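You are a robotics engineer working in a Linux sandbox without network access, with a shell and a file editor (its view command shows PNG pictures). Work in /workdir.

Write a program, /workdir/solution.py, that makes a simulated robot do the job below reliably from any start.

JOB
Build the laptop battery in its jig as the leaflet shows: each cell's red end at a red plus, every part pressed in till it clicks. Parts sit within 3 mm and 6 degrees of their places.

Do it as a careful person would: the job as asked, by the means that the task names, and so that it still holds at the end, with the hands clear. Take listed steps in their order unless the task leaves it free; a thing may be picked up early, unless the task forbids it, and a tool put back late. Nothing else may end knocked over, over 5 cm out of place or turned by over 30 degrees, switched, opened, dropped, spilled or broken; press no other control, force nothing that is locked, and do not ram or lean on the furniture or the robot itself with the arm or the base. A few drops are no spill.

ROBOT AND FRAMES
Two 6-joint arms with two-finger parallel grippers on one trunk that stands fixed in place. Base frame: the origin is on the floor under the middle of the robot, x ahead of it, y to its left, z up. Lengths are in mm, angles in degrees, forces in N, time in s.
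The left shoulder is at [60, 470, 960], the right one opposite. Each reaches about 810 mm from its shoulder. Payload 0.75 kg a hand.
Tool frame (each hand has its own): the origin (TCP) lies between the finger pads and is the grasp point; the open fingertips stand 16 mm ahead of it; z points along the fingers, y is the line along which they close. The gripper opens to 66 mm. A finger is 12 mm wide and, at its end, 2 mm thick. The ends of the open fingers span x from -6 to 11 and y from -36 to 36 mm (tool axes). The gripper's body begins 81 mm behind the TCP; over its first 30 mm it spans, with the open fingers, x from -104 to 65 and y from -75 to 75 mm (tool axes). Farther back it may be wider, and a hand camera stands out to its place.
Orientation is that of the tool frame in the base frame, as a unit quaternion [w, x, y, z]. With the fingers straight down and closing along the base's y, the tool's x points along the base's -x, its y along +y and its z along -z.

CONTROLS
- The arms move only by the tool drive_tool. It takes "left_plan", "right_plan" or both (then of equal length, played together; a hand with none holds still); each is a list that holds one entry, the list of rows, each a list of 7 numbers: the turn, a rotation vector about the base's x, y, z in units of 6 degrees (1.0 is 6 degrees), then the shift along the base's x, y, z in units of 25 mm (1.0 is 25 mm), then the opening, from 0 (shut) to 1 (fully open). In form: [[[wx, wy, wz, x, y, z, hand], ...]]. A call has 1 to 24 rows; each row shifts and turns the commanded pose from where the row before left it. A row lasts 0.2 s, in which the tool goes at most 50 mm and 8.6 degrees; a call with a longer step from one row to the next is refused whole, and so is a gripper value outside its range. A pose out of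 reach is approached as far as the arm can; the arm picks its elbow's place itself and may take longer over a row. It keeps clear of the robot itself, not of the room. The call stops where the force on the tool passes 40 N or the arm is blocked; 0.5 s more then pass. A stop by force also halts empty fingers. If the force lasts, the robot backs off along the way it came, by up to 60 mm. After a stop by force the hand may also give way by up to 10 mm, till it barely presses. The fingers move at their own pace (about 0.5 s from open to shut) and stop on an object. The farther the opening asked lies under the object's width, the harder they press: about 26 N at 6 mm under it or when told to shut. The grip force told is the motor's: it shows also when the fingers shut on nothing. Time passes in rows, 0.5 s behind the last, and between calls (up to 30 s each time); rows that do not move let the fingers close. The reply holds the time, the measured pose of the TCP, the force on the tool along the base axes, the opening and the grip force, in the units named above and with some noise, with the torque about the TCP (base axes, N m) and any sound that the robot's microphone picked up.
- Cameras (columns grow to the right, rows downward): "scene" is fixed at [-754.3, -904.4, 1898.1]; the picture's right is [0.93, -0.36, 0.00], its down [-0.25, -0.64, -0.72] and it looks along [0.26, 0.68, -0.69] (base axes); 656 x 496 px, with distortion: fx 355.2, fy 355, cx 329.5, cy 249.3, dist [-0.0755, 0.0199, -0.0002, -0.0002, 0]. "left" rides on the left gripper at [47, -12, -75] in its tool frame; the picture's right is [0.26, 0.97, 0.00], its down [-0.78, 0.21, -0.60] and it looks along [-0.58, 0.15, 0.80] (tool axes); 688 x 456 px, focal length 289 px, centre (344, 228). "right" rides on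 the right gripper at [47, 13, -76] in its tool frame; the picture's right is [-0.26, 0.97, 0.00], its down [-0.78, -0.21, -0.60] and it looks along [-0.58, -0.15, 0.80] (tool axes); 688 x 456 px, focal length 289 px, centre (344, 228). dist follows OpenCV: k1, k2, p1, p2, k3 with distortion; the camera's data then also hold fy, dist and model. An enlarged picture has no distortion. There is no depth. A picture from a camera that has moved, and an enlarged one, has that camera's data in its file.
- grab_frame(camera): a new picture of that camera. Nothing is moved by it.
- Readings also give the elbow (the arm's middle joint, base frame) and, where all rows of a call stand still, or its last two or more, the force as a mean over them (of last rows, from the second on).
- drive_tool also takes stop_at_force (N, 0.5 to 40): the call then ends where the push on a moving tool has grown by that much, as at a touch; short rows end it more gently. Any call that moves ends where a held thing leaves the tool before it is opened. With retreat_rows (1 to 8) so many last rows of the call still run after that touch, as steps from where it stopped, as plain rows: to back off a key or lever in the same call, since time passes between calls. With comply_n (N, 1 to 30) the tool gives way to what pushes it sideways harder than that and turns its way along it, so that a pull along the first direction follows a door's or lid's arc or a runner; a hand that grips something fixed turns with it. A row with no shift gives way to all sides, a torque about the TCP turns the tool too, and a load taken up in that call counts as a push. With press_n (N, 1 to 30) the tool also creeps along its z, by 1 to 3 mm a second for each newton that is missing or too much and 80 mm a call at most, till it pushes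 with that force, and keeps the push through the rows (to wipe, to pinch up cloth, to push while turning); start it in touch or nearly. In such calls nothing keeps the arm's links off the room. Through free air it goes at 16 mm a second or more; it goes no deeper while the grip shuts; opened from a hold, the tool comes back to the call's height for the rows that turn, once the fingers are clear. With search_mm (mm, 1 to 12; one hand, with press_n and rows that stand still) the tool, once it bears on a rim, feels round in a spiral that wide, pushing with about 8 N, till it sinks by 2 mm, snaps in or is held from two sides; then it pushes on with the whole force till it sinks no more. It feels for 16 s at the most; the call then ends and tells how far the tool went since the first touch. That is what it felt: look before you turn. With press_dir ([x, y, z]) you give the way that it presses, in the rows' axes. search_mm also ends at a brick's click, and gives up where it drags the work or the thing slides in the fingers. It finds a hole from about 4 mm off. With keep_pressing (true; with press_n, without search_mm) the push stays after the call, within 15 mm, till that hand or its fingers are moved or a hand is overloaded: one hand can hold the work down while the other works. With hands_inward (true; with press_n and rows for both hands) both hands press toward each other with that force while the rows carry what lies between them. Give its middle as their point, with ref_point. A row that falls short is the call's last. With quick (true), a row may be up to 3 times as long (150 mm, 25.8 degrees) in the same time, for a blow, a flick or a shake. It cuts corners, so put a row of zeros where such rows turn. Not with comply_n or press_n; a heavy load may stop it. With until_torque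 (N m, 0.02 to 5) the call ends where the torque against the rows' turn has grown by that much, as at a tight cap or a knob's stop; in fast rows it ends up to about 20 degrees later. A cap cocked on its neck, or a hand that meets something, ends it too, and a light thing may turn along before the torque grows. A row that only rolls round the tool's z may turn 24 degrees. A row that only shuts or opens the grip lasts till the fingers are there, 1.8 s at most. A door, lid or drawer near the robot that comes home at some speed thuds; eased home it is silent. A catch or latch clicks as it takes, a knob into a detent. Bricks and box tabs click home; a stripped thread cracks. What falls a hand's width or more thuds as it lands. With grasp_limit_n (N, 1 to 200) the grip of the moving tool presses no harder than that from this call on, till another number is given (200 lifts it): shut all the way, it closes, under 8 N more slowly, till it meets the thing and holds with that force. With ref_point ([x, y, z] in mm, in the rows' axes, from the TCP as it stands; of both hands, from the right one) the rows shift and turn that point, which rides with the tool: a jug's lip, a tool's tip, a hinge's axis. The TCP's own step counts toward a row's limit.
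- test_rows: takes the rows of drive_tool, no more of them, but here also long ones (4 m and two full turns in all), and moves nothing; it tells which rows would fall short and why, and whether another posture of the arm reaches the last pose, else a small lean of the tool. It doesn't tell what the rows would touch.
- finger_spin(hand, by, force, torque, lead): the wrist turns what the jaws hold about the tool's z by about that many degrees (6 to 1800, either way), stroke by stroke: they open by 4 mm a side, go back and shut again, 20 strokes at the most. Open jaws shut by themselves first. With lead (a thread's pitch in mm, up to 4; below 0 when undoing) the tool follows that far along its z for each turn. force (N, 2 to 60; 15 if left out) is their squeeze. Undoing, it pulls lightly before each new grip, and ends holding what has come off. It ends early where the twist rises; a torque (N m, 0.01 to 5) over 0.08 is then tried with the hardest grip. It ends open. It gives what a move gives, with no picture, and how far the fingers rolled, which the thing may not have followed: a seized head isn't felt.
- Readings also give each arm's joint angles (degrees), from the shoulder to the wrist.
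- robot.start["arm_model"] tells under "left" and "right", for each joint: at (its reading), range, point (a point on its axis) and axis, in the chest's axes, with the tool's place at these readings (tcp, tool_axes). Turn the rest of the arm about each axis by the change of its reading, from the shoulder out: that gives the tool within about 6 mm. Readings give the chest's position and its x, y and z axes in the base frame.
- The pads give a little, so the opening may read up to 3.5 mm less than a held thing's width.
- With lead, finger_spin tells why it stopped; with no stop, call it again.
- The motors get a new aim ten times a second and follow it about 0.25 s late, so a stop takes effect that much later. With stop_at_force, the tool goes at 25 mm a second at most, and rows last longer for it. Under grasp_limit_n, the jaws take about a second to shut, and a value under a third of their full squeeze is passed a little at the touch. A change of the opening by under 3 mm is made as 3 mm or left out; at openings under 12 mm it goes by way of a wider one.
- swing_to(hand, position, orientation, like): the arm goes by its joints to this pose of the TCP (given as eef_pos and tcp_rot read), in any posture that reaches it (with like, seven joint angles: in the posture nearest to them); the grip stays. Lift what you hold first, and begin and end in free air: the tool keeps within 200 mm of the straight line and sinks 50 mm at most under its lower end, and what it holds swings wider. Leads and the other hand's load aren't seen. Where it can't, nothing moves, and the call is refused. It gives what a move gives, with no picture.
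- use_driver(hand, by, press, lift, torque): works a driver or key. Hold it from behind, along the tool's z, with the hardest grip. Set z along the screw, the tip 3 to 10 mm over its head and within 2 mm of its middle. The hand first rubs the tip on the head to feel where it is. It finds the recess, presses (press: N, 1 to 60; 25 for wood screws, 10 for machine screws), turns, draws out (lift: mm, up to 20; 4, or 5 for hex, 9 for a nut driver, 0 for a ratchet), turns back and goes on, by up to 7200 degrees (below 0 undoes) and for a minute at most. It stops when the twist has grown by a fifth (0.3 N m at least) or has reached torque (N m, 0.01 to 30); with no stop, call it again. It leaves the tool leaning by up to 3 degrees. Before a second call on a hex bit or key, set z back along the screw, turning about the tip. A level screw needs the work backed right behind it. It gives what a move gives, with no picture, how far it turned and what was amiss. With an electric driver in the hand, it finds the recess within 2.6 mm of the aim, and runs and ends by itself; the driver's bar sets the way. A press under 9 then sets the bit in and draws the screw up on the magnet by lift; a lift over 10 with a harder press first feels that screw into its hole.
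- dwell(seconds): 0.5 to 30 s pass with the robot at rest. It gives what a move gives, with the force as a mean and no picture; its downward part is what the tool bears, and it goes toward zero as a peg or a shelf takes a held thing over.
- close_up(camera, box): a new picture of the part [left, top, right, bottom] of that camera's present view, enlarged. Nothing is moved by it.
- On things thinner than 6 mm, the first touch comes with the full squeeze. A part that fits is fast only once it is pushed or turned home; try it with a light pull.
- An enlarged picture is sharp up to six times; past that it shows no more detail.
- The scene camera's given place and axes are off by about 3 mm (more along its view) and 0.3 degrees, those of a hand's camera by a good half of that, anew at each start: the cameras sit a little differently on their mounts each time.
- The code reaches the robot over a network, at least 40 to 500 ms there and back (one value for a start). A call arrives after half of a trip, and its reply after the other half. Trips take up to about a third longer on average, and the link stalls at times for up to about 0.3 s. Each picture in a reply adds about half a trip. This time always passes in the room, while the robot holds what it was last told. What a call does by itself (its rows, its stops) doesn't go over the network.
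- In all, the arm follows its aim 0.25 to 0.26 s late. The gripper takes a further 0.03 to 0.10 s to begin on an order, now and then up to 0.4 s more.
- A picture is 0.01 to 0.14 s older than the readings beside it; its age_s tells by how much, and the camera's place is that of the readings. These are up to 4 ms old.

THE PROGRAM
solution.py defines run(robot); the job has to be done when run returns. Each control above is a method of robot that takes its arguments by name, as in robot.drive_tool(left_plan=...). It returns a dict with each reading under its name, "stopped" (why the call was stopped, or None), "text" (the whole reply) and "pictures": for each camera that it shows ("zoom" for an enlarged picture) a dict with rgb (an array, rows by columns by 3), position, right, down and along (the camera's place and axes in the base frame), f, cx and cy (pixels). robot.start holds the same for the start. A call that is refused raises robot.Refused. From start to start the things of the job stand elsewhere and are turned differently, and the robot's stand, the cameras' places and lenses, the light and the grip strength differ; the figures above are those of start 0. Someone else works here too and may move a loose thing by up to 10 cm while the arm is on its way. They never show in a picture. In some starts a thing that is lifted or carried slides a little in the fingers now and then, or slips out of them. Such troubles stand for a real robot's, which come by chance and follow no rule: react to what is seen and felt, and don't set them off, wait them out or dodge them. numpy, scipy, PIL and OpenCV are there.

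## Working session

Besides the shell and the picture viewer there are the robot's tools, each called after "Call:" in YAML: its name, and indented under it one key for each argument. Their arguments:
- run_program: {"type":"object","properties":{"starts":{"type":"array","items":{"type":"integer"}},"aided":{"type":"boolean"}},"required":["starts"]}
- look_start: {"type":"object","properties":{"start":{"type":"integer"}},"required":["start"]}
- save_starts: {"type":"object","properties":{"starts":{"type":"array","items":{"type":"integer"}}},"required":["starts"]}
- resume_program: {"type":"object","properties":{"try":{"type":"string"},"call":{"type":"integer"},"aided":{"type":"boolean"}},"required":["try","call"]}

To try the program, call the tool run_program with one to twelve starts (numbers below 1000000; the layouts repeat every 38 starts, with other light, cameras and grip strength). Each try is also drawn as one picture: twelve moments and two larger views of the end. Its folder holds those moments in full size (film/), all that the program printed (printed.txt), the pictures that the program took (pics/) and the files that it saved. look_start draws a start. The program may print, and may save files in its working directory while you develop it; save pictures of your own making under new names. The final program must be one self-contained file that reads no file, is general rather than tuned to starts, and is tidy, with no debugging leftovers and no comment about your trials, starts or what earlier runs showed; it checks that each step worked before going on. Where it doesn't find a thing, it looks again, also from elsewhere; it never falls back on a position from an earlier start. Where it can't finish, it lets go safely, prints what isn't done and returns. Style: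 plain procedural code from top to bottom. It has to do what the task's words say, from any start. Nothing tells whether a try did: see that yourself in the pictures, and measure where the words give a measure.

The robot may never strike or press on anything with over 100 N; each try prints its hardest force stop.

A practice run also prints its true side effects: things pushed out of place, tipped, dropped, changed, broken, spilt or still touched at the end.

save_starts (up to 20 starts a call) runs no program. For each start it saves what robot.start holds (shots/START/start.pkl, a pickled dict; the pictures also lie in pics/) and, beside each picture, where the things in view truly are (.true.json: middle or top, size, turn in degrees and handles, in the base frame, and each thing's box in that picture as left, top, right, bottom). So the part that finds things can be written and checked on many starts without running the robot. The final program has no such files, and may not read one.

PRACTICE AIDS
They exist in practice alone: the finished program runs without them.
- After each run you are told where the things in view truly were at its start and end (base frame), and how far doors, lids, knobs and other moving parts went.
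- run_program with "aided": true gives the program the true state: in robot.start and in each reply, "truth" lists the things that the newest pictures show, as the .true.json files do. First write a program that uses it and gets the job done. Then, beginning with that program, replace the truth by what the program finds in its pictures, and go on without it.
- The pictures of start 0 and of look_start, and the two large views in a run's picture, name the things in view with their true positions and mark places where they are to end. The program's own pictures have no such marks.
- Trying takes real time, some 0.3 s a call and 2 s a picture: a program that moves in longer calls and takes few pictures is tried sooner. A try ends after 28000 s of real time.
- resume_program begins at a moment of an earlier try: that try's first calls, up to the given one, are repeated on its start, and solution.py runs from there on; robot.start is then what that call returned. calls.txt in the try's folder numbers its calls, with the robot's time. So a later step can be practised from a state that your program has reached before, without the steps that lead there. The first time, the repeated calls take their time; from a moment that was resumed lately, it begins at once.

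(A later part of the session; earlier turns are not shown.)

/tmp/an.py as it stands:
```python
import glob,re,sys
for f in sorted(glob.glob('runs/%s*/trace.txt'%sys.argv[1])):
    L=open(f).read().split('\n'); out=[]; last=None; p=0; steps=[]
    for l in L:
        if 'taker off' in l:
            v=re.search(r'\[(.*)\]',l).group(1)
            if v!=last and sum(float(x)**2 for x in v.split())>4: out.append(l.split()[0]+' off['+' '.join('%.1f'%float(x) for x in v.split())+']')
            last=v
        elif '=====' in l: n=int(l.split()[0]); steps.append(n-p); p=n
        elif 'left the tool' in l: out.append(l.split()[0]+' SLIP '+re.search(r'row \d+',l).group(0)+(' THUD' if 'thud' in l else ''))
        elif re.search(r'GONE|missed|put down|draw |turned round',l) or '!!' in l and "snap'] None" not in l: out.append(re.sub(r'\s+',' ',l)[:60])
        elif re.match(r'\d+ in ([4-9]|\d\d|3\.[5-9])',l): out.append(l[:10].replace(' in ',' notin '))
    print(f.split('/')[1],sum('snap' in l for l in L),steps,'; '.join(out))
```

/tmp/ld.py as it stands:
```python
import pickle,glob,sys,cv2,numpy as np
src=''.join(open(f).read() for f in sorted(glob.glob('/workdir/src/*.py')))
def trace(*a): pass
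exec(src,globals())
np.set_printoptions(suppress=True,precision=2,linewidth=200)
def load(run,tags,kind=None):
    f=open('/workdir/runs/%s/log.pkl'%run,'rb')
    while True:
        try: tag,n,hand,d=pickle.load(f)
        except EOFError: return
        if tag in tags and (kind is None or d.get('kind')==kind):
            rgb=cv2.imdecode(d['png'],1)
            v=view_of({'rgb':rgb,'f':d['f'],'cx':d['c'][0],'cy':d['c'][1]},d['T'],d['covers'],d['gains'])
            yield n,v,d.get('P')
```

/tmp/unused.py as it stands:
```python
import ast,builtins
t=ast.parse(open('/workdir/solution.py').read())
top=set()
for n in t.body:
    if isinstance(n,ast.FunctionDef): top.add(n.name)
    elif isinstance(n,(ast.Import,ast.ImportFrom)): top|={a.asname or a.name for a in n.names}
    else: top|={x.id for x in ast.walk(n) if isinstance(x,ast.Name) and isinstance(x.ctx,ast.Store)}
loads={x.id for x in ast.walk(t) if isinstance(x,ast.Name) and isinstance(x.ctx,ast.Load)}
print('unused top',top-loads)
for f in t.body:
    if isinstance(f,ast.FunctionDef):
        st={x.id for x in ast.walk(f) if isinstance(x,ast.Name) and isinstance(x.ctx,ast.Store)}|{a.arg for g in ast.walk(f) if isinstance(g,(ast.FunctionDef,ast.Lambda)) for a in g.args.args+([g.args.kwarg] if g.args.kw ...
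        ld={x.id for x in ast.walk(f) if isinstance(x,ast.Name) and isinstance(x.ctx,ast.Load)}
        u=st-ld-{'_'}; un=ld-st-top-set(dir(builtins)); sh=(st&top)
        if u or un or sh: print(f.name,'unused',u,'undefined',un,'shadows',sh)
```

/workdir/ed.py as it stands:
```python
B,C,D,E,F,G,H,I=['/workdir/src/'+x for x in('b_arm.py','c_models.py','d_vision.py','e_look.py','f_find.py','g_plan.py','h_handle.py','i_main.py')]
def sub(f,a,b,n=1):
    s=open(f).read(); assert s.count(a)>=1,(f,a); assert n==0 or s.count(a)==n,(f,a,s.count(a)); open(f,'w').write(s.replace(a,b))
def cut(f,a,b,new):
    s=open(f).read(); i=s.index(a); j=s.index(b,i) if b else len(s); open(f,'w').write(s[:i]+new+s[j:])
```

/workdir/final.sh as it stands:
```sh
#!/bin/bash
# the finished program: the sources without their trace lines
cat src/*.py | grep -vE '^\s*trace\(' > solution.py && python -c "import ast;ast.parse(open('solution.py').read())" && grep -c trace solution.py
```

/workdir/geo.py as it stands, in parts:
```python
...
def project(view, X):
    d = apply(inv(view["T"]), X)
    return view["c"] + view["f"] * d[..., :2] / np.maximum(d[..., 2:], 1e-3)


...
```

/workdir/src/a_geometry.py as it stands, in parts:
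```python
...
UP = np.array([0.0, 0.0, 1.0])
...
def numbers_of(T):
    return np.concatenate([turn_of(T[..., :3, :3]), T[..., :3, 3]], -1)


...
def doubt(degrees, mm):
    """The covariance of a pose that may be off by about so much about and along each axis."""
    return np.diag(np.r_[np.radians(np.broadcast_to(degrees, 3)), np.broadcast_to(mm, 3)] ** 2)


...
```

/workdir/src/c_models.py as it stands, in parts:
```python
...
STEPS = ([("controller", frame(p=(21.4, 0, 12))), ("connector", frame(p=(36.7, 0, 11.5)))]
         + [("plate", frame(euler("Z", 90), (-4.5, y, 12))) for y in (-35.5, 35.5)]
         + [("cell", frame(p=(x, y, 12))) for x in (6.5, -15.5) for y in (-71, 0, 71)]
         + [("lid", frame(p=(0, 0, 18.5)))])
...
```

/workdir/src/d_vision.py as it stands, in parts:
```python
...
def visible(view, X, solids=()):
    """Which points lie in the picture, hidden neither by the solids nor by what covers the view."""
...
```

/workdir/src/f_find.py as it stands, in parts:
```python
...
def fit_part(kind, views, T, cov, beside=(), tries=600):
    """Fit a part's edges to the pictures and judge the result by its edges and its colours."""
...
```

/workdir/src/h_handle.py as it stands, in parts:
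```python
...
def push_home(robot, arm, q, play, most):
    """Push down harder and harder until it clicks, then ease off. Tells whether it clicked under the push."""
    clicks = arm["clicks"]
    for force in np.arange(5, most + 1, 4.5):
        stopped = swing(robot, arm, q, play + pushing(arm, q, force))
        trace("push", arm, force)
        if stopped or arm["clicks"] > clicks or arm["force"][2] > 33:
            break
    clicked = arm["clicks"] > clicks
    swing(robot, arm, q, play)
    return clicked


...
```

```bash
cd /workdir && for f in runs/04[04689]_*/trace.txt; do grep -B3 '= connector' $f | grep 'seen connector' | tail -1 | sed 's/.*\[//;s/\].*//' | awk '{printf "%.1f ", $6}'; done; echo; python /tmp/an.py 050; sed -n 120,250p runs/045_start33/calls.txt | awk '{printf "%s:%s ", $1,substr($4,1,2)}'; ls runs/050_start33 runs/045_start33
```

```text
0.0 0.0 0.0 0.0 0.0 0.0 0.0 0.0 0.0 0.0 0.0 0.0 0.0 0.0 0.0 0.0 0.0 0.0 0.0 0.0 0.0 0.0 0.0 0.0 0.0 11.7 11.7 11.7 11.7 11.6 11.7 11.6 11.6 11.9 11.7 11.5 
050_start33 2 [184, 99] 
120:dr 121:dr 122:dr 123:dr 124:dr 125:gr 126:dr 127:dr 128:gr 129:dr 130:dr 131:gr 132:dr 133:dr 134:dr 135:gr 136:dr 137:sw 138:sw 139:dw 140:sw 141:dr 142:dr 143:gr 144:dr 145:dr 146:gr 147:dr 148:dr 149:dr 150:dr 151:gr 152:dr 153:gr 154:dr 155:sw 156:sw 157:dw 158:sw 159:sw 160:dw 161:sw 162:dr 163:dr 164:dr 165:dr 166:dr 167:dr 168:gr 169:dr 170:dr 171:gr 172:dr 173:dr 174:dr 175:dr 176:gr 177:dr 178:gr 179:dr 180:sw 181:sw 182:dw 183:sw 184:sw 185:dw 186:dr 187:dr 188:dr 189:dr 190:dr 191:dr 192:gr 193:dr 194:gr 195:dr 196:sw 197:sw 198:dw 199:sw 200:sw 201:dw 202:sw 203:sw 204:dw 205:sw 206:sw 207:dw 208:gr 209:dr 210:dr 211:gr 212:dr 213:sw 214:sw 215:dw 216:sw 217:sw 218:dw 219:sw 220:sw 221:dw 222:gr 223:dr 224:dr 225:gr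 226:dr 227:sw 228:sw 229:dw 230:sw 231:sw 232:dw 233:sw 234:sw 235:dw 236:sw 237:sw 238:dw 239:sw 240:sw 241:dw 242:gr 243:dr 244:dr 245:gr 246:dr 247:sw 248:sw 249:dw 250:sw runs/045_start33:
calls.txt
film.png
printed.txt
solution.py

runs/050_start33:
calls.txt
film
film.png
log.pkl
pics
printed.txt
solution.py
trace.txt
```

```bash
cd /workdir && sed -n 250,340p runs/045_start33/calls.txt | awk '{printf "%s:%s ", $1,substr($4,1,2)}'; echo; grep -B3 '= connector' runs/044_start58/trace.txt; cat > /tmp/v7.py <<'EOF'
exec(open('/tmp/ld.py').read())
seat=STEPS[1][1]; V=[];tiles=[]
for run in('050_start33','049_start71'):
  V=[]
  for n,v,P in load(run,['seen','held','pick','search']):
    if run!='050_start33' and n<600: continue
    d=np.linalg.norm(v['T'][:3,3]-seat[:3,3])
    if d<220 and visible(v,seat[None,:3,3]+UP*9)[0]: V.append((d,n,v))
  V.sort(key=lambda a:a[0]); V=V[:6]
  f=fit_part('connector',[v for _,_,v in V],seat,doubt(2,1),[{'kind':k,'T':T} for k,T in STEPS[:1]+STEPS[2:9]]); print(run,f['share'],numbers_of(f['T'])*[57.3,57.3,57.3,1,1,1])
  row=[]
  for d,n,v in V[:4]:
    c=project(v,seat[:3,3]).astype(int); im=np.pad(v['rgb'],((60,60),(60,60),(0,0)))[c[1]:c[1]+120,c[0]:c[0]+120]; row.append(cv2.resize(im,None,fx=2.5,fy=2.5,interpolation=cv2.INTER_CUBIC))
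  tiles.append(np.hstack(row))
cv2.imwrite('/tmp/m.png',np.vstack(tiles)[...,::-1])
EOF
python /tmp/v7.py
```

```text
250:sw 251:sw 252:dw 253:sw 254:sw 255:dw 256:gr 257:sw 258:sw 259:dr 260:dr 261:dr 262:dr 263:gr 264:dr 265:gr 266:dr 267:gr 268:dr 269:dr 270:dr 271:gr 272:dr 273:sw 274:sw 275:dw 276:sw 277:sw 278:dw 279:sw 280:dr 281:dr 282:gr 283:dr 284:gr 285:dr 286:sw 287:sw 288:dw 289:sw 290:sw 291:dw 292:sw 293:sw 294:dw 295:sw 296:sw 297:dw 298:sw 299:sw 300:dw 301:gr 302:sw 303:sw 304:sw 305:dr 306:dr 307:dr 308:dr 309:gr 310:dr 311:gr 312:dr 313:gr 314:dr 315:dr 316:gr 317:dr 318:sw 319:sw 320:dw 321:sw 322:sw 323:dw 324:sw 325:dr 326:dr 327:gr 328:dr 329:dr 330:dr 331:gr 332:dr 333:sw 334:sw 335:dw 336:sw 337:sw 338:dw 339:sw 340:sw 
223        look r [41. 35. 89. 17. 47. 66.] share 0.70 seen 840 sur 2.3 [-0.05  0.07  0.05 -0.   -0.45 -0.05] 
223    seen connector share 0.98 seen 48 sur 0.1 paint 0.81/0.82 [ -0.24   0.02 179.94  36.87  -0.04  11.68] true [37, 0, 12] 90.0/0
223 off 0.06002500888410418 True True 0
223 ========= connector [36.7  0.  11.5] cpu 43 t 515.1
050_start33 0.8015873015873016 [-0.08 -0.3   0.19 37.32  0.14 12.51]
049_start71 0.7644444444444445 [ 0.46 -0.91  0.16 37.05  0.26 11.32]
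```

View /tmp/m.png

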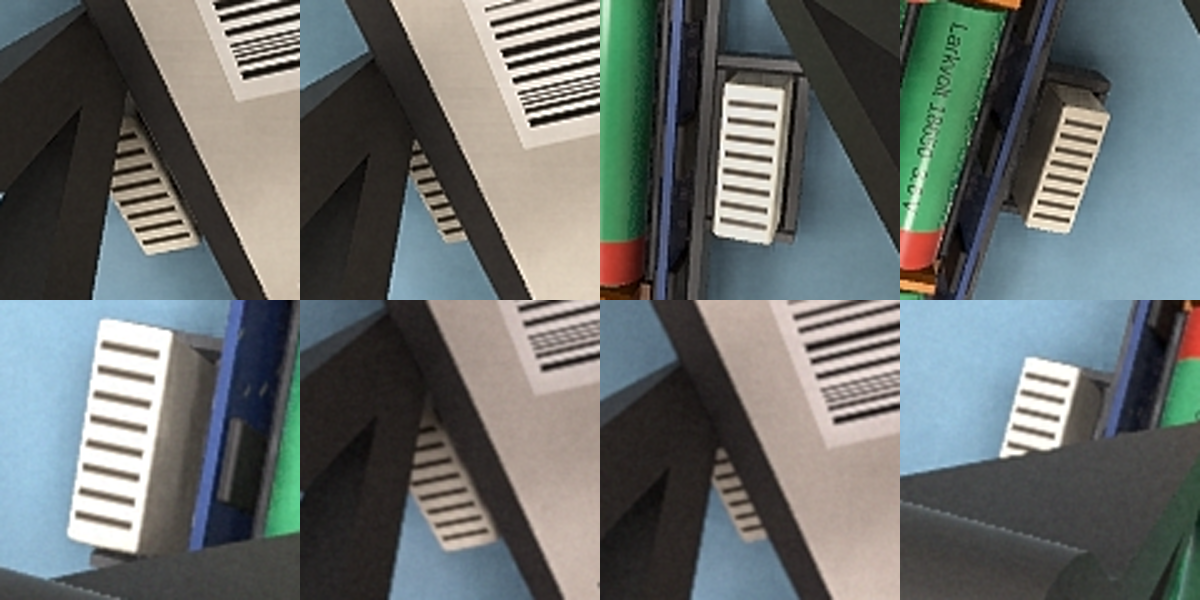

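```bash
cd /workdir && cat > solution.py <<'EOF'
def run(robot):
    print([l for l in robot.start["text"].split("\n") if "heard" in l or "force" in l or "width" in l or "eef" in l], robot.start["stopped"])
    for h in ("left", "right", "scene"):
        print([(t["centre"], t["yaw"], t.get("tilt"), t.get("foot_top_z")) for t in robot.grab_frame(camera=h).get("truth", []) if "connector" in t["name"]])
EOF
```

```text
(no output)
```

Call:
resume_program:
  try: "045_start33"
  call: 263
  aided: true

```text
start 33: the program ran to its end; ended at 544 s after 3 calls; force stops 0; side effects: none; picture: runs/051_start33/film.png
truly, at the start (base frame, mm): controller board middle [432.0, -328.0, 750.0], turned 80.0 degrees; battery connector middle [537.0, -318.0, 753.0], turned -52.0 degrees; contact plate middle [378.0, -303.0, 757.0], turned -90.0 degrees; contact plate middle [378.0, -353.0, 757.0], turned -90.0 degrees; battery cell middle [319.0, 92.0, 757.0], turned 53.0 degrees; battery cell middle [418.0, 142.0, 757.0], turned 90.0 degrees; battery cell middle [492.0, 177.0, 757.0], turned -58.0 degrees; battery cell middle [368.0, 52.0, 757.0], turned 90.0 degrees; battery cell middle [418.0, 52.0, 757.0], turned -90.0 degrees; battery cell middle [468.0, 52.0, 757.0], turned -90.0 degrees; battery lid middle [560.0, -44.0, 755.0], turned 93.0 degrees; battery shell middle [427.0, -128.0, 758.0], turned -90.0 degrees; battery parts board middle [463.0, -128.0, 748.0], turned -90.0 degrees
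truly, at the end (base frame, mm): controller board middle [440.0, -128.0, 760.0], turned 90.0 degrees; battery connector middle [455.0, -128.0, 761.0], turned 90.0 degrees; contact plate middle [378.0, -303.0, 757.0], turned -90.0 degrees; contact plate middle [378.0, -353.0, 757.0], turned -90.0 degrees; battery cell middle [319.0, 92.0, 757.0], turned 53.0 degrees; battery cell middle [418.0, 142.0, 757.0], turned 90.0 degrees; battery cell middle [492.0, 177.0, 757.0], turned -58.0 degrees; battery cell middle [368.0, 52.0, 757.0], turned 90.0 degrees; battery cell middle [418.0, 52.0, 757.0], turned -90.0 degrees; battery cell middle [468.0, 52.0, 757.0], turned -90.0 degrees; battery lid middle [560.0, -44.0, 755.0], turned 93.0 degrees; battery shell middle [427.0, -128.0, 758.0], turned -90.0 degrees; battery parts board middle [463.0, -128.0, 748.0], turned -90.0 degrees; battery leaflet middle [790.0, -194.0, 873.0], turned -82.0 degrees
[] None
[([455.0, -128.0, 761.0], 90.0, 0, [752.0, 769.0])]
[([455.0, -128.0, 761.0], 90.0, 0, [752.0, 769.0])]
[([455.0, -128.0, 761.0], 90.0, 0, [752.0, 769.0])]
```

Call:
resume_program:
  try: "045_start33"
  call: 257
  aided: true

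```text
start 33: the program ran to its end; ended at 536 s after 3 calls; force stops 0; side effects: pack connector is still touched; picture: runs/052_start33/film.png
truly, at the start (base frame, mm): controller board middle [432.0, -328.0, 750.0], turned 80.0 degrees; battery connector middle [537.0, -318.0, 753.0], turned -52.0 degrees; contact plate middle [378.0, -303.0, 757.0], turned -90.0 degrees; contact plate middle [378.0, -353.0, 757.0], turned -90.0 degrees; battery cell middle [319.0, 92.0, 757.0], turned 53.0 degrees; battery cell middle [418.0, 142.0, 757.0], turned 90.0 degrees; battery cell middle [492.0, 177.0, 757.0], turned -58.0 degrees; battery cell middle [368.0, 52.0, 757.0], turned 90.0 degrees; battery cell middle [418.0, 52.0, 757.0], turned -90.0 degrees; battery cell middle [468.0, 52.0, 757.0], turned -90.0 degrees; battery lid middle [560.0, -44.0, 755.0], turned 93.0 degrees; battery shell middle [427.0, -128.0, 758.0], turned -90.0 degrees; battery parts board middle [463.0, -128.0, 748.0], turned -90.0 degrees
truly, at the end (base frame, mm): controller board middle [440.0, -128.0, 760.0], turned 90.0 degrees; battery connector middle [455.0, -128.0, 760.0], turned 90.0 degrees; contact plate middle [378.0, -303.0, 757.0], turned -90.0 degrees; contact plate middle [378.0, -353.0, 757.0], turned -90.0 degrees; battery cell middle [319.0, 92.0, 757.0], turned 53.0 degrees; battery cell middle [418.0, 142.0, 757.0], turned 90.0 degrees; battery cell middle [492.0, 177.0, 757.0], turned -58.0 degrees; battery cell middle [368.0, 52.0, 757.0], turned 90.0 degrees; battery cell middle [468.0, 52.0, 757.0], turned -90.0 degrees; battery lid middle [560.0, -44.0, 755.0], turned 93.0 degrees; battery parts board middle [463.0, -128.0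, 748.0], turned -90.0 degrees; battery shell middle [427.0, -128.0, 758.0], turned -90.0 degrees; battery leaflet middle [790.0, -194.0, 873.0], turned -82.0 degrees
['left_eef_pos: [320.7, 490.3, 980.9]', 'left_contact_force: [5.9, -0.8, 1.2]', 'left_width: 42.9', 'left_grip_force: 0.0', 'right_eef_pos: [457.7, -124.4, 782.8]', 'right_contact_force: [2.3, 2.2, 7.2]', 'right_width: 9.9', 'right_grip_force: 29.8'] None
[([455.0, -128.0, 760.0], 90.0, 1, [752.0, 769.0])]
[([455.0, -128.0, 760.0], 90.0, 1, [752.0, 769.0])]
[([455.0, -128.0, 760.0], 90.0, 1, [752.0, 769.0])]
```

```bash
cd /workdir && python -c "
import cv2
im=cv2.imread('runs/045_start33/film.png'); print(im.shape)
h=im.shape[0]; cv2.imwrite('/tmp/m.png',im[int(h*0.55):])"; sed -n 250,260p runs/045_start33/calls.txt; cat runs/052_start33/calls.txt | tail -5
```

```text
(1000, 1280, 3)
250 529.3 s swing_to
251 530.2 s swing_to
252 531.3 s dwell
253 532.2 s swing_to
254 533.0 s swing_to
255 534.2 s dwell
256 534.3 s grab_frame
257 535.5 s swing_to
258 536.3 s swing_to
259 538.0 s drive_tool
260 540.0 s drive_tool
256 533.9 s grab_frame
257 535.1 s swing_to
258 535.2 s grab_frame
259 535.4 s grab_frame
260 535.6 s grab_frame
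```

View /tmp/m.png

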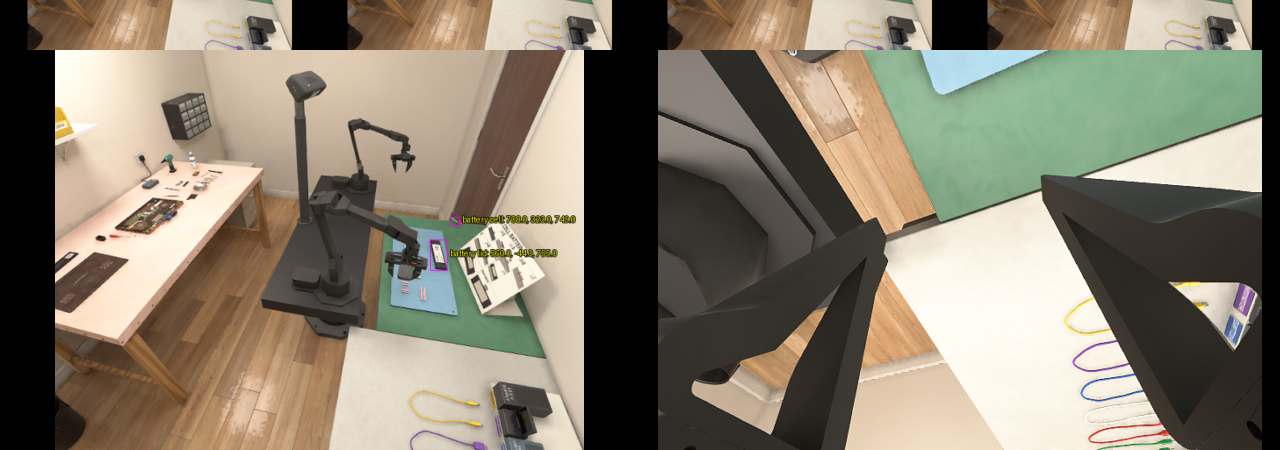

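```bash
cd /workdir && cat > /tmp/e5.py <<'EOF'
from ed import *
sub(H,'''    """Push down harder and harder until it clicks, then ease off. Tells whether it clicked under the push."""''','''    """Push down firmly, and harder until it clicks, then ease off. Tells whether it clicked under the push."""''')
sub(H,'''if stopped or arm["clicks"] > clicks or arm["force"][2] > 33:''','''if stopped or arm["force"][2] > 33 or arm["clicks"] > clicks and force >= 14:''')
EOF
PYTHONPATH=/workdir python /tmp/e5.py; rm -rf src_bak8; cp -r src src_bak8; ./final.sh; cp solution.py final_053.py; python /tmp/unused.py | grep -vE "shadows \{('[xyz]',? ?)+\}"; awk 'length>120' solution.py; wc -l solution.py; grep -nE "open\(|pickle|print\(|trace|import " solution.py
```

```text
1
unused top {'run'}
1979 solution.py
6:import itertools
7:import re
9:import cv2
10:import numpy as np
11:from scipy.spatial.transform import Rotation
862:    found = fit(SHELL + FIXTURES, [covered], np.eye(4), cov, 800 if cov[3:, 3:].trace() > 4 else 0)
1959:        print("The jig was not found.")
1973:        print("The robot refused a call:", refusal)
1979:    print("Not done: " + ", ".join(kind for kind, _ in steps) if steps else "The battery is built.")
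```

Call:
run_program:
  starts: [1012,1013,1014,1015,1016,1017,1018,1019,1020,1021,1022,1023]

```text
start 1012: the program ran to its end; ended at 1478 s after 767 calls; force stops 0; side effects: none; picture: runs/053_start1012/film.png
truly, at the start (base frame, mm): controller board middle [322.0, -137.0, 750.0], turned -140.0 degrees; battery connector middle [527.0, -425.0, 753.0], turned -115.0 degrees; contact plate middle [378.0, -303.0, 757.0], turned -90.0 degrees; contact plate middle [378.0, -353.0, 757.0], turned -90.0 degrees; battery cell middle [368.0, 142.0, 757.0], turned -90.0 degrees; battery cell middle [418.0, 142.0, 757.0], turned 90.0 degrees; battery cell middle [466.0, 235.0, 749.0], turned 32.0 degrees; battery cell middle [261.0, 3.0, 749.0], turned -29.0 degrees; battery cell middle [418.0, 52.0, 757.0], turned -90.0 degrees; battery cell middle [468.0, 52.0, 757.0], turned -90.0 degrees; battery lid middle [598.0, -51.0, 755.0], turned -106.0 degrees; battery shell middle [427.0, -128.0, 758.0], turned -90.0 degrees; battery parts board middle [463.0, -128.0, 748.0], turned -90.0 degrees
truly, at the end (base frame, mm): controller board middle [441.0, -128.0, 760.0], turned 90.0 degrees; contact plate middle [414.0, -92.0, 760.0], turned -91.0 degrees; battery cell middle [403.0, -128.0, 760.0], turned -90.0 degrees; battery cell middle [403.0, -57.0, 760.0], turned -90.0 degrees; battery cell middle [425.0, -57.0, 760.0], turned -90.0 degrees; battery lid middle [419.0, -128.0, 767.0], turned -90.0 degrees; battery shell middle [428.0, -128.0, 758.0], turned -90.0 degrees
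The battery is built.

start 1013: the program ran to its end; ended at 1516 s after 827 calls; force stops 0; side effects: none; picture: runs/053_start1013/film.png
truly, at the start (base frame, mm): controller board middle [340.0, -358.0, 748.0], turned -95.0 degrees; battery connector middle [396.0, -298.0, 753.0], turned 57.0 degrees; contact plate middle [378.0, -203.0, 757.0], turned -90.0 degrees; contact plate middle [378.0, -253.0, 757.0], turned -90.0 degrees; battery cell middle [361.0, 319.0, 753.0], turned 100.0 degrees; battery cell middle [418.0, 242.0, 757.0], turned 90.0 degrees; battery cell middle [505.0, 380.0, 749.0], turned -2.0 degrees; battery cell middle [317.0, 164.0, 757.0], turned -79.0 degrees; battery cell middle [418.0, 152.0, 757.0], turned -90.0 degrees; battery cell middle [468.0, 152.0, 757.0], turned -90.0 degrees; battery lid middle [545.0, -127.0, 755.0], turned -74.0 degrees; battery shell middle [427.0, -28.0, 758.0], turned -90.0 degrees; battery parts board middle [463.0, -28.0, 748.0], turned -90.0 degrees
truly, at the end (base frame, mm): controller board middle [441.0, -28.0, 760.0], turned 90.0 degrees; battery connector middle [456.0, -28.0, 760.0], turned -90.0 degrees; contact plate middle [414.0, -63.0, 760.0], turned -90.0 degrees; contact plate middle [414.0, 8.0, 760.0], turned 90.0 degrees; battery cell middle [403.0, -28.0, 760.0], turned -90.0 degrees; battery cell middle [403.0, -99.0, 760.0], turned -90.0 degrees; battery cell middle [403.0, 43.0, 760.0], turned -90.0 degrees; battery cell middle [425.0, 43.0, 760.0], turned -90.0 degrees; battery cell middle [425.0, -99.0, 760.0], turned -90.0 degrees; battery cell middle [425.0, -28.0, 760.0], turned -90.0 degrees; battery lid middle [419.0, -28.0, 767.0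], turned -90.0 degrees; yellow plug middle [612.0, -727.0, 745.0], turned -90.0 degrees
The battery is built.

start 1014: the program ran to its end; ended at 1533 s after 660 calls; force stops 0; side effects: none; picture: runs/053_start1014/film.png
truly, at the start (base frame, mm): controller board middle [513.0, -258.0, 750.0], turned -147.0 degrees; battery connector middle [324.0, -331.0, 745.0], turned -27.0 degrees; contact plate middle [378.0, -153.0, 757.0], turned -90.0 degrees; contact plate middle [378.0, -203.0, 757.0], turned -90.0 degrees; battery cell middle [336.0, 243.0, 757.0], turned 15.0 degrees; battery cell middle [418.0, 292.0, 757.0], turned 90.0 degrees; battery cell middle [497.0, 302.0, 757.0], turned 18.0 degrees; battery cell middle [326.0, 139.0, 757.0], turned 35.0 degrees; battery cell middle [418.0, 202.0, 757.0], turned -90.0 degrees; battery cell middle [468.0, 202.0, 757.0], turned -90.0 degrees; battery lid middle [622.0, -60.0, 754.0], turned -60.0 degrees; battery shell middle [427.0, 22.0, 758.0], turned -90.0 degrees; battery parts board middle [463.0, 22.0, 748.0], turned -90.0 degrees
truly, at the end (base frame, mm): controller board middle [441.0, 22.0, 760.0], turned 90.0 degrees; battery connector middle [456.0, 22.0, 760.0], turned -90.0 degrees; contact plate middle [414.0, -14.0, 760.0], turned -90.0 degrees; contact plate middle [414.0, 57.0, 760.0], turned 90.0 degrees; battery cell middle [403.0, -49.0, 760.0], turned -90.0 degrees; battery cell middle [403.0, 22.0, 760.0], turned -90.0 degrees; battery cell middle [403.0, 93.0, 760.0], turned -90.0 degrees; battery cell middle [425.0, -49.0, 760.0], turned -90.0 degrees; battery cell middle [425.0, 22.0, 760.0], turned -90.0 degrees; battery cell middle [425.0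, 93.0, 760.0], turned -90.0 degrees; battery lid middle [622.0, -60.0, 754.0], turned -60.0 degrees; yellow plug middle [612.0, -677.0, 745.0], turned -90.0 degrees
Not done: lid

start 1015: the program ran to its end; ended at 1414 s after 687 calls; force stops 0; side effects: none; picture: runs/053_start1015/film.png
truly, at the start (base frame, mm): controller board middle [522.0, -201.0, 750.0], turned -81.0 degrees; battery connector middle [339.0, -59.0, 753.0], turned 115.0 degrees; contact plate middle [378.0, -103.0, 757.0], turned -90.0 degrees; contact plate middle [378.0, -153.0, 757.0], turned -90.0 degrees; battery cell middle [345.0, 295.0, 757.0], turned -154.0 degrees; battery cell middle [418.0, 342.0, 757.0], turned 90.0 degrees; battery cell middle [468.0, 342.0, 757.0], turned -90.0 degrees; battery cell middle [418.0, 252.0, 757.0], turned -90.0 degrees; battery cell middle [513.0, 228.0, 757.0], turned -159.0 degrees; battery lid middle [548.0, 72.0, 755.0], turned -90.0 degrees; battery shell middle [427.0, 72.0, 758.0], turned -90.0 degrees; battery parts board middle [463.0, 72.0, 748.0], turned -90.0 degrees
truly, at the end (base frame, mm): battery connector middle [456.0, 71.0, 760.0], turned 90.0 degrees; battery lid middle [419.0, 71.0, 767.0], turned -90.0 degrees
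The battery is built.

start 1016: the program ran to its end; ended at 1888 s after 899 calls; force stops 0; side effects: pack cell0 on the floor; picture: runs/053_start1016/film.png
truly, at the start (base frame, mm): controller board middle [344.0, -20.0, 750.0], turned 111.0 degrees; battery connector middle [346.0, -262.0, 749.0], turned -151.0 degrees; contact plate middle [378.0, -103.0, 757.0], turned -90.0 degrees; contact plate middle [378.0, -153.0, 757.0], turned -90.0 degrees; battery cell middle [314.0, 326.0, 757.0], turned 100.0 degrees; battery cell middle [418.0, 342.0, 757.0], turned 90.0 degrees; battery cell middle [468.0, 342.0, 757.0], turned -90.0 degrees; battery cell middle [343.0, 136.0, 757.0], turned 18.0 degrees; battery cell middle [390.0, 245.0, 757.0], turned 81.0 degrees; battery cell middle [508.0, 224.0, 757.0], turned 38.0 degrees; battery lid middle [548.0, -25.0, 755.0], turned 102.0 degrees; battery shell middle [427.0, 72.0, 758.0], turned -90.0 degrees; battery parts board middle [463.0, 72.0, 748.0], turned -90.0 degrees
truly, at the end (base frame, mm): controller board middle [441.0, 72.0, 760.0], turned 90.0 degrees; battery cell middle [197.0, 393.0, 9.0], turned -34.0 degrees; battery cell middle [403.0, 1.0, 760.0], turned -90.0 degrees; battery cell middle [403.0, 72.0, 760.0], turned -90.0 degrees; battery cell middle [425.0, 1.0, 760.0], turned -90.0 degrees; battery cell middle [425.0, 143.0, 760.0], turned -90.0 degrees; battery cell middle [425.0, 72.0, 760.0], turned -90.0 degrees; battery lid middle [548.0, -25.0, 755.0], turned 102.0 degrees; yellow plug middle [612.0, -627.0, 745.0], turned -90.0 degrees
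truly, parts that move: door lever turns from 0 (shut) to 40 (open) degrees: -0 at the start, -0 to -0 on the way, -0 at the end
Not done: cell, lid

start 1017: the program ran to its end; ended at 1611 s after 848 calls; force stops 0; side effects: none; picture: runs/053_start1017/film.png
truly, at the start (base frame, mm): controller board middle [531.0, -329.0, 750.0], turned 96.0 degrees; battery connector middle [305.0, -309.0, 750.0], turned -107.0 degrees; contact plate middle [378.0, -303.0, 757.0], turned -90.0 degrees; contact plate middle [378.0, -353.0, 757.0], turned -90.0 degrees; battery cell middle [370.0, 201.0, 755.0], turned -95.0 degrees; battery cell middle [431.0, 235.0, 749.0], turned 53.0 degrees; battery cell middle [468.0, 142.0, 757.0], turned -90.0 degrees; battery cell middle [368.0, 52.0, 757.0], turned 90.0 degrees; battery cell middle [418.0, 52.0, 757.0], turned -90.0 degrees; battery cell middle [528.0, 35.0, 757.0], turned -163.0 degrees; battery lid middle [625.0, -169.0, 753.0], turned 85.0 degrees; battery shell middle [427.0, -128.0, 758.0], turned -90.0 degrees; battery parts board middle [463.0, -128.0, 748.0], turned -90.0 degrees
truly, at the end (base frame, mm): controller board middle [441.0, -128.0, 760.0], turned 90.0 degrees; contact plate middle [414.0, -93.0, 760.0], turned -90.0 degrees; battery cell middle [403.0, -128.0, 760.0], turned -90.0 degrees; battery cell middle [403.0, -57.0, 760.0], turned -90.0 degrees; battery cell middle [425.0, -128.0, 760.0], turned -90.0 degrees; battery cell middle [425.0, -57.0, 760.0], turned -90.0 degrees; battery lid middle [419.0, -128.0, 767.0], turned -90.0 degrees; battery shell middle [427.0, -128.0, 758.0], turned -90.0 degrees
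The battery is built.

start 1018: the program ran to its end; ended at 1689 s after 746 calls; force stops 0; side effects: none; picture: runs/053_start1018/film.png
truly, at the start (base frame, mm): controller board middle [270.0, -288.0, 750.0], turned -71.0 degrees; battery connector middle [274.0, -167.0, 753.0], turned 88.0 degrees; contact plate middle [328.0, -253.0, 757.0], turned -90.0 degrees; contact plate middle [328.0, -303.0, 757.0], turned -90.0 degrees; battery cell middle [318.0, 192.0, 757.0], turned -90.0 degrees; battery cell middle [368.0, 192.0, 757.0], turned 90.0 degrees; battery cell middle [497.0, 313.0, 749.0], turned -26.0 degrees; battery cell middle [318.0, 102.0, 757.0], turned 90.0 degrees; battery cell middle [368.0, 102.0, 757.0], turned -90.0 degrees; battery cell middle [512.0, 95.0, 757.0], turned -113.0 degrees; battery lid middle [533.0, -97.0, 755.0], turned -70.0 degrees; battery shell middle [377.0, -78.0, 758.0], turned -90.0 degrees; battery parts board middle [413.0, -78.0, 748.0], turned -90.0 degrees; battery leaflet middle [757.0, -138.0, 873.0], turned -91.0 degrees
truly, at the end (base frame, mm): controller board middle [390.0, -77.0, 760.0], turned 90.0 degrees; contact plate middle [364.0, -113.0, 760.0], turned -90.0 degrees; contact plate middle [364.0, -42.0, 760.0], turned -90.0 degrees; battery cell middle [353.0, -77.0, 760.0], turned -90.0 degrees; battery cell middle [353.0, -148.0, 760.0], turned -89.0 degrees; battery cell middle [353.0, -6.0, 760.0], turned -90.0 degrees; battery cell middle [375.0, -77.0, 760.0], turned -90.0 degrees; battery cell middle [375.0, -148.0, 760.0], turned -90.0 degrees; battery cell middle [375.0, -6.0, 760.0], turned -90.0 degrees; battery lid middle [368.0, -77.0, 767.0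], turned -90.0 degrees; yellow plug middle [562.0, -777.0, 745.0], turned -90.0 degrees
The battery is built.

start 1019: the program ran to its end; ended at 1710 s after 780 calls; force stops 0; side effects: none; picture: runs/053_start1019/film.png
truly, at the start (base frame, mm): controller board middle [513.0, -253.0, 757.0], turned -90.0 degrees; battery connector middle [412.0, -372.0, 745.0], turned -78.0 degrees; contact plate middle [428.0, -203.0, 757.0], turned -90.0 degrees; contact plate middle [428.0, -253.0, 757.0], turned -90.0 degrees; battery cell middle [399.0, 341.0, 749.0], turned -173.0 degrees; battery cell middle [468.0, 242.0, 757.0], turned 90.0 degrees; battery cell middle [539.0, 331.0, 749.0], turned -162.0 degrees; battery cell middle [410.0, 195.0, 757.0], turned 180.0 degrees; battery cell middle [468.0, 152.0, 757.0], turned -90.0 degrees; battery cell middle [518.0, 152.0, 757.0], turned -90.0 degrees; battery lid middle [644.0, -175.0, 755.0], turned -124.0 degrees; battery shell middle [477.0, -28.0, 758.0], turned -90.0 degrees; battery parts board middle [513.0, -28.0, 748.0], turned -90.0 degrees
truly, at the end (base frame, mm): controller board middle [490.0, -27.0, 760.0], turned -90.0 degrees; battery connector middle [505.0, -27.0, 760.0], turned -90.0 degrees; contact plate middle [464.0, 8.0, 760.0], turned 90.0 degrees; battery cell middle [453.0, 44.0, 760.0], turned -90.0 degrees; battery cell middle [453.0, -27.0, 760.0], turned -90.0 degrees; battery cell middle [475.0, 44.0, 760.0], turned -90.0 degrees; battery cell middle [475.0, -27.0, 760.0], turned -90.0 degrees; battery lid middle [468.0, -27.0, 767.0], turned -90.0 degrees
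The battery is built.

start 1020: the program ran to its end; ended at 1361 s after 752 calls; force stops 0; side effects: none; picture: runs/053_start1020/film.png
truly, at the start (base frame, mm): controller board middle [257.0, -41.0, 750.0], turned 77.0 degrees; battery connector middle [429.0, -243.0, 753.0], turned -165.0 degrees; contact plate middle [278.0, -153.0, 757.0], turned -90.0 degrees; contact plate middle [278.0, -203.0, 757.0], turned -90.0 degrees; battery cell middle [297.0, 386.0, 749.0], turned 31.0 degrees; battery cell middle [318.0, 292.0, 757.0], turned 90.0 degrees; battery cell middle [381.0, 384.0, 749.0], turned 118.0 degrees; battery cell middle [268.0, 202.0, 757.0], turned 90.0 degrees; battery cell middle [318.0, 202.0, 757.0], turned -90.0 degrees; battery cell middle [475.0, 205.0, 757.0], turned -159.0 degrees; battery lid middle [471.0, 46.0, 755.0], turned -110.0 degrees; battery shell middle [327.0, 22.0, 758.0], turned -90.0 degrees; battery parts board middle [363.0, 22.0, 748.0], turned -90.0 degrees; battery leaflet middle [693.0, -46.0, 873.0], turned -78.0 degrees
truly, at the end (base frame, mm): battery connector middle [355.0, 21.0, 760.0], turned -90.0 degrees; battery lid middle [318.0, 21.0, 767.0], turned -90.0 degrees; yellow plug middle [512.0, -677.0, 745.0], turned -90.0 degrees
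The battery is built.

start 1021: the program ran to its end; ended at 1569 s after 793 calls; force stops 0; side effects: none; picture: runs/053_start1021/film.png
truly, at the start (base frame, mm): controller board middle [432.0, -328.0, 750.0], turned 80.0 degrees; battery connector middle [537.0, -318.0, 753.0], turned -52.0 degrees; contact plate middle [378.0, -303.0, 757.0], turned -90.0 degrees; contact plate middle [378.0, -353.0, 757.0], turned -90.0 degrees; battery cell middle [319.0, 92.0, 757.0], turned 53.0 degrees; battery cell middle [418.0, 142.0, 757.0], turned 90.0 degrees; battery cell middle [492.0, 177.0, 757.0], turned -58.0 degrees; battery cell middle [368.0, 52.0, 757.0], turned 90.0 degrees; battery cell middle [418.0, 52.0, 757.0], turned -90.0 degrees; battery cell middle [468.0, 52.0, 757.0], turned -90.0 degrees; battery lid middle [560.0, -44.0, 755.0], turned 93.0 degrees; battery shell middle [427.0, -128.0, 758.0], turned -90.0 degrees; battery parts board middle [463.0, -128.0, 748.0], turned -90.0 degrees; battery leaflet middle [790.0, -194.0, 873.0], turned -82.0 degrees
truly, at the end (base frame, mm): controller board middle [440.0, -127.0, 760.0], turned 90.0 degrees; contact plate middle [414.0, -163.0, 760.0], turned -91.0 degrees; contact plate middle [414.0, -92.0, 760.0], turned -91.0 degrees; battery cell middle [403.0, -198.0, 760.0], turned -90.0 degrees; battery cell middle [403.0, -127.0, 760.0], turned -91.0 degrees; battery cell middle [403.0, -56.0, 760.0], turned -90.0 degrees; battery cell middle [425.0, -56.0, 760.0], turned -90.0 degrees; battery cell middle [425.0, -198.0, 760.0], turned -90.0 degrees; battery cell middle [425.0, -127.0, 760.0], turned -90.0 degrees; battery lid middle [418.0, -127.0,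 767.0], turned -90.0 degrees; battery shell middle [427.0, -127.0, 758.0], turned -90.0 degrees
The battery is built.

start 1022: the program ran to its end; ended at 1381 s after 745 calls; force stops 0; side effects: none; picture: runs/053_start1022/film.png
truly, at the start (base frame, mm): controller board middle [363.0, -203.0, 757.0], turned -90.0 degrees; battery connector middle [399.0, -272.0, 753.0], turned -21.0 degrees; contact plate middle [278.0, -153.0, 757.0], turned -90.0 degrees; contact plate middle [278.0, -203.0, 757.0], turned -90.0 degrees; battery cell middle [288.0, 382.0, 749.0], turned 70.0 degrees; battery cell middle [318.0, 292.0, 757.0], turned 90.0 degrees; battery cell middle [374.0, 375.0, 749.0], turned -176.0 degrees; battery cell middle [268.0, 202.0, 757.0], turned 90.0 degrees; battery cell middle [318.0, 202.0, 757.0], turned -90.0 degrees; battery cell middle [414.0, 176.0, 757.0], turned 14.0 degrees; battery lid middle [492.0, -76.0, 755.0], turned -65.0 degrees; battery shell middle [327.0, 22.0, 758.0], turned -90.0 degrees; battery parts board middle [363.0, 22.0, 748.0], turned -90.0 degrees; battery leaflet middle [698.0, 4.0, 873.0], turned -92.0 degrees
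truly, at the end (base frame, mm): battery connector middle [355.0, 22.0, 760.0], turned 90.0 degrees; battery lid middle [318.0, 22.0, 767.0], turned -90.0 degrees; yellow plug middle [512.0, -677.0, 745.0], turned -90.0 degrees
The battery is built.

start 1023: the program ran to its end; ended at 1648 s after 768 calls; force stops 0; side effects: none; picture: runs/053_start1023/film.png
truly, at the start (base frame, mm): controller board middle [510.0, -363.0, 750.0], turned 74.0 degrees; battery connector middle [431.0, -329.0, 753.0], turned 79.0 degrees; contact plate middle [378.0, -303.0, 757.0], turned -90.0 degrees; contact plate middle [378.0, -353.0, 757.0], turned -90.0 degrees; battery cell middle [342.0, 236.0, 749.0], turned -29.0 degrees; battery cell middle [418.0, 142.0, 757.0], turned 90.0 degrees; battery cell middle [480.0, 239.0, 749.0], turned -85.0 degrees; battery cell middle [325.0, 59.0, 757.0], turned 127.0 degrees; battery cell middle [418.0, 52.0, 757.0], turned -90.0 degrees; battery cell middle [505.0, 55.0, 757.0], turned -98.0 degrees; battery lid middle [548.0, -128.0, 755.0], turned -90.0 degrees; battery shell middle [427.0, -128.0, 758.0], turned -90.0 degrees; battery parts board middle [463.0, -128.0, 748.0], turned -90.0 degrees; battery leaflet middle [734.0, -180.0, 873.0], turned -89.0 degrees
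truly, at the end (base frame, mm): controller board middle [441.0, -128.0, 760.0], turned 90.0 degrees; contact plate middle [414.0, -93.0, 760.0], turned -90.0 degrees; battery cell middle [403.0, -128.0, 760.0], turned -90.0 degrees; battery cell middle [403.0, -57.0, 760.0], turned -90.0 degrees; battery cell middle [425.0, -57.0, 760.0], turned -90.0 degrees; battery cell middle [425.0, -128.0, 760.0], turned -90.0 degrees; battery lid middle [419.0, -128.0, 767.0], turned -90.0 degrees; battery shell middle [428.0, -128.0, 758.0], turned -90.0 degrees
The battery is built.
```

```bash
cd /workdir; ls runs/053_start1014 runs/053_start1016; tail -22 runs/053_start1014/calls.txt | awk '{printf "%s:%s:%s ", $1,$2,substr($4,1,2)}'; echo; ls runs/053_start1016/pics | wc -l; ls runs/053_start1016/pics | tail -4; awk 'NR>290{printf "%s%s ", ($4=="grab_frame"?$1:""),substr($4,1,2)}' runs/053_start1016/calls.txt
```

```text
runs/053_start1014:
calls.txt
film
film.png
pics
printed.txt
solution.py

runs/053_start1016:
calls.txt
film
film.png
pics
printed.txt
solution.py
639:1422.0:gr 640:1428.2:dr 641:1433.7:dr 642:1439.4:dr 643:1445.0:dr 644:1448.1:dr 645:1448.5:gr 646:1454.9:dr 647:1456.9:dr 648:1457.3:gr 649:1473.9:dr 650:1474.3:gr 651:1480.5:dr 652:1482.5:dr 653:1482.9:gr 654:1498.7:dr 655:1499.1:gr 656:1505.4:dr 657:1507.4:dr 658:1507.8:gr 659:1527.1:dr 660:1532.4:dr 
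446
958_left.json
958_left.png
961_left.json
961_left.png
dr 292gr dr sw sw dw sw sw dw sw sw dw sw sw dw 306gr sw sw sw sw sw sw dr dr dr dr 317gr dr dr dr 321gr sw sw dw sw sw sw sw sw dr dr dr 333gr dr 335gr dr 337gr dr dr dr 341gr dr sw sw dw sw dr dr 349gr dr dr 352gr dr sw sw dw sw sw dw 360gr dr dr dr dr dr dr dr dr dr 370gr dr dr 373gr sw sw dw sw sw dw sw sw sw sw sw dr dr dr 388gr dr dr dr dr dr 394gr dr 396gr dr dr dr 400gr dr sw sw dw sw dr dr 408gr dr dr 411gr dr sw sw dw sw sw dw 419gr dr dr dr dr 424gr dr dr 427gr sw sw dw sw sw dw sw sw dw sw sw dw sw sw sw sw sw sw sw dr dr dr 450gr dr 452gr dr 454gr dr dr dr 458gr dr sw sw dw sw dr dr 466gr dr dr 469gr dr sw sw dw sw sw dw sw sw dw 480gr dr dr dr dr 485gr dr dr 488gr sw sw dw sw sw dw sw sw dw sw sw sw sw sw dr dr dr 506gr dr 508gr dr 510gr dr 512gr dr 514gr dr 516gr dr 518gr dr 520gr dr 522gr dr 524gr dr 526gr dr 528gr dr 530gr dr 532gr dr 534gr dr 536gr dr dr 539gr dr dr dr dr dr 545gr dr 547gr dr 549gr dr 551gr dr 553gr dr 555gr dr 557gr dr dr dr 561gr dr 563gr dr dr 566gr dr sw sw dw sw dr dr 574gr dr dr dr 578gr dr sw sw dw sw sw dw 586gr dr dr dr dr dr dr dr 594gr dr dr 597gr sw sw dw sw sw sw sw sw dr dr dr 609gr dr dr dr dr dr dr 616gr dr dr dr dr 621gr dr 623gr dr dr dr 627gr dr dr dr 631gr dr dr dr dr 636gr dr 638gr dr 640gr dr dr dr 644gr dr 646gr dr 648gr dr 650gr dr 652gr dr 654gr dr dr dr dr 659gr dr 661gr dr dr 664gr dr 666gr dr dr 669gr dr sw sw dw sw sw dw sw sw dw sw dr dr 683gr dr dr 686gr dr sw sw dw sw sw dw sw sw dw sw sw dw 700gr dr dr dr dr 705gr dr dr 708gr sw sw dw sw sw dw sw sw dw sw sw sw sw sw sw dr dr dr 727gr dr 729gr dr dr dr dr dr 735gr dr dr dr dr 740gr dr 742gr dr 744gr dr 746gr dr 748gr dr 750gr dr 752gr dr 754gr dr 756gr dr 758gr dr 760gr dr 762gr dr 764gr dr 766gr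 dr 768gr dr dr dr dr 773gr dr 775gr dr 777gr dr 779gr dr 781gr dr 783gr dr dr dr 787gr dr 789gr dr 791gr dr 793gr dr dr 796gr dr 798gr dr 800gr dr 802gr dr 804gr dr 806gr dr 808gr dr 810gr dr 812gr dr 814gr dr 816gr dr 818gr dr 820gr dr 822gr dr 824gr dr 826gr dr 828gr dr 830gr dr dr 833gr dr 835gr dr dr dr dr dr 841gr dr 843gr dr 845gr dr 847gr dr 849gr dr 851gr dr 853gr dr 855gr dr 857gr dr 859gr dr 861gr dr 863gr dr 865gr dr dr 868gr dr 870gr dr 872gr dr 874gr dr dr dr dr dr 880gr dr 882gr dr 884gr dr 886gr dr 888gr dr 890gr dr 892gr dr 894gr dr dr 897gr dr 
```

View /workdir/runs/053_start1016/film.png

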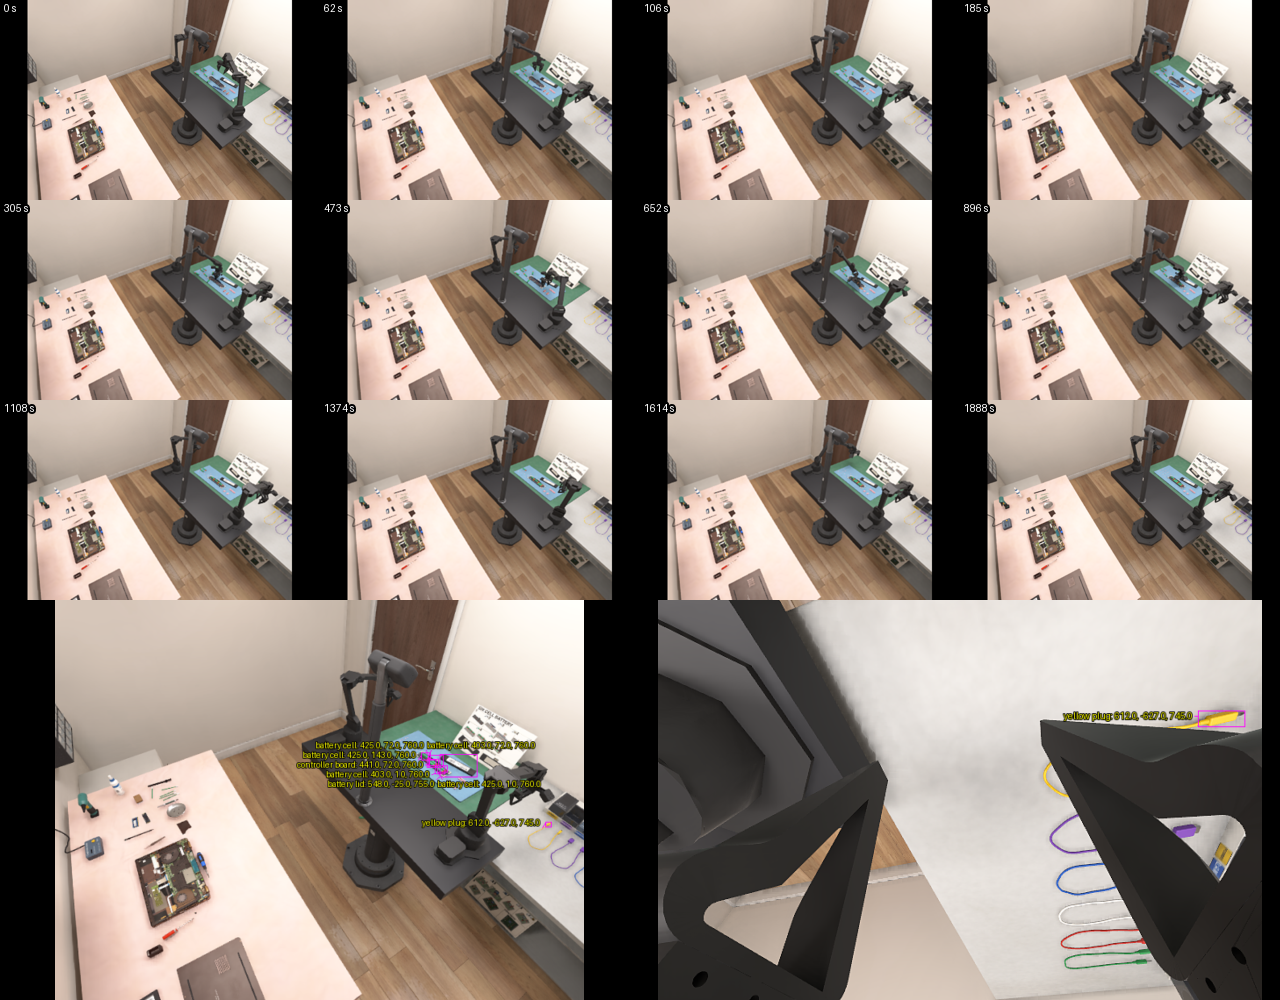

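```bash
cd /workdir && cat > /tmp/crop.py <<'EOF'
import json,glob,sys,numpy as np,cv2
run=sys.argv[1]; P=np.array(list(map(float,sys.argv[2:5]))); lo,hi=int(sys.argv[5]),int(sys.argv[6]); L=[]
for f in sorted(glob.glob('/workdir/runs/%s/pics/*.json'%run),key=lambda f:int(f.split('/')[-1].split('_')[0])):
    n=int(f.split('/')[-1].split('_')[0])
    if 'scene' in f or 'true' in f or not lo<=n<=hi: continue
    c=json.load(open(f)); R=np.array([c['right'],c['down'],c['along']]); d=R@(P-c['position'])
    if d[2]<40: continue
    u=c['f']*d[:2]/d[2]+(c['cx'],c['cy'])
    if not(15<u[0]<673 and 15<u[1]<440): continue
    x,y=np.meshgrid(np.arange(110,-110,-1.5),np.arange(110,-110,-1.5),indexing='ij'); X=(np.stack([x,y,x*0],-1)+P-c['position'])@R.T
    uv=(c['f']*X[...,:2]/np.maximum(X[...,2:],1)+(c['cx'],c['cy'])).astype(np.float32)
    im=cv2.remap(cv2.imread(f[:-4]+'png'),uv,None,cv2.INTER_LINEAR); cv2.putText(im,f.split('/')[-1][:5],(2,12),0,0.45,(0,255,255)); L.append(im)
L=L[:48]; print(len(L)); L+=[L[0]*0]*(-len(L)%8)
cv2.imwrite('/tmp/m.png',np.vstack([np.hstack(L[i:i+8]) for i in range(0,len(L),8)]))
EOF
python /tmp/crop.py 053_start1016 314 326 757 0 600
```

```text
24
```

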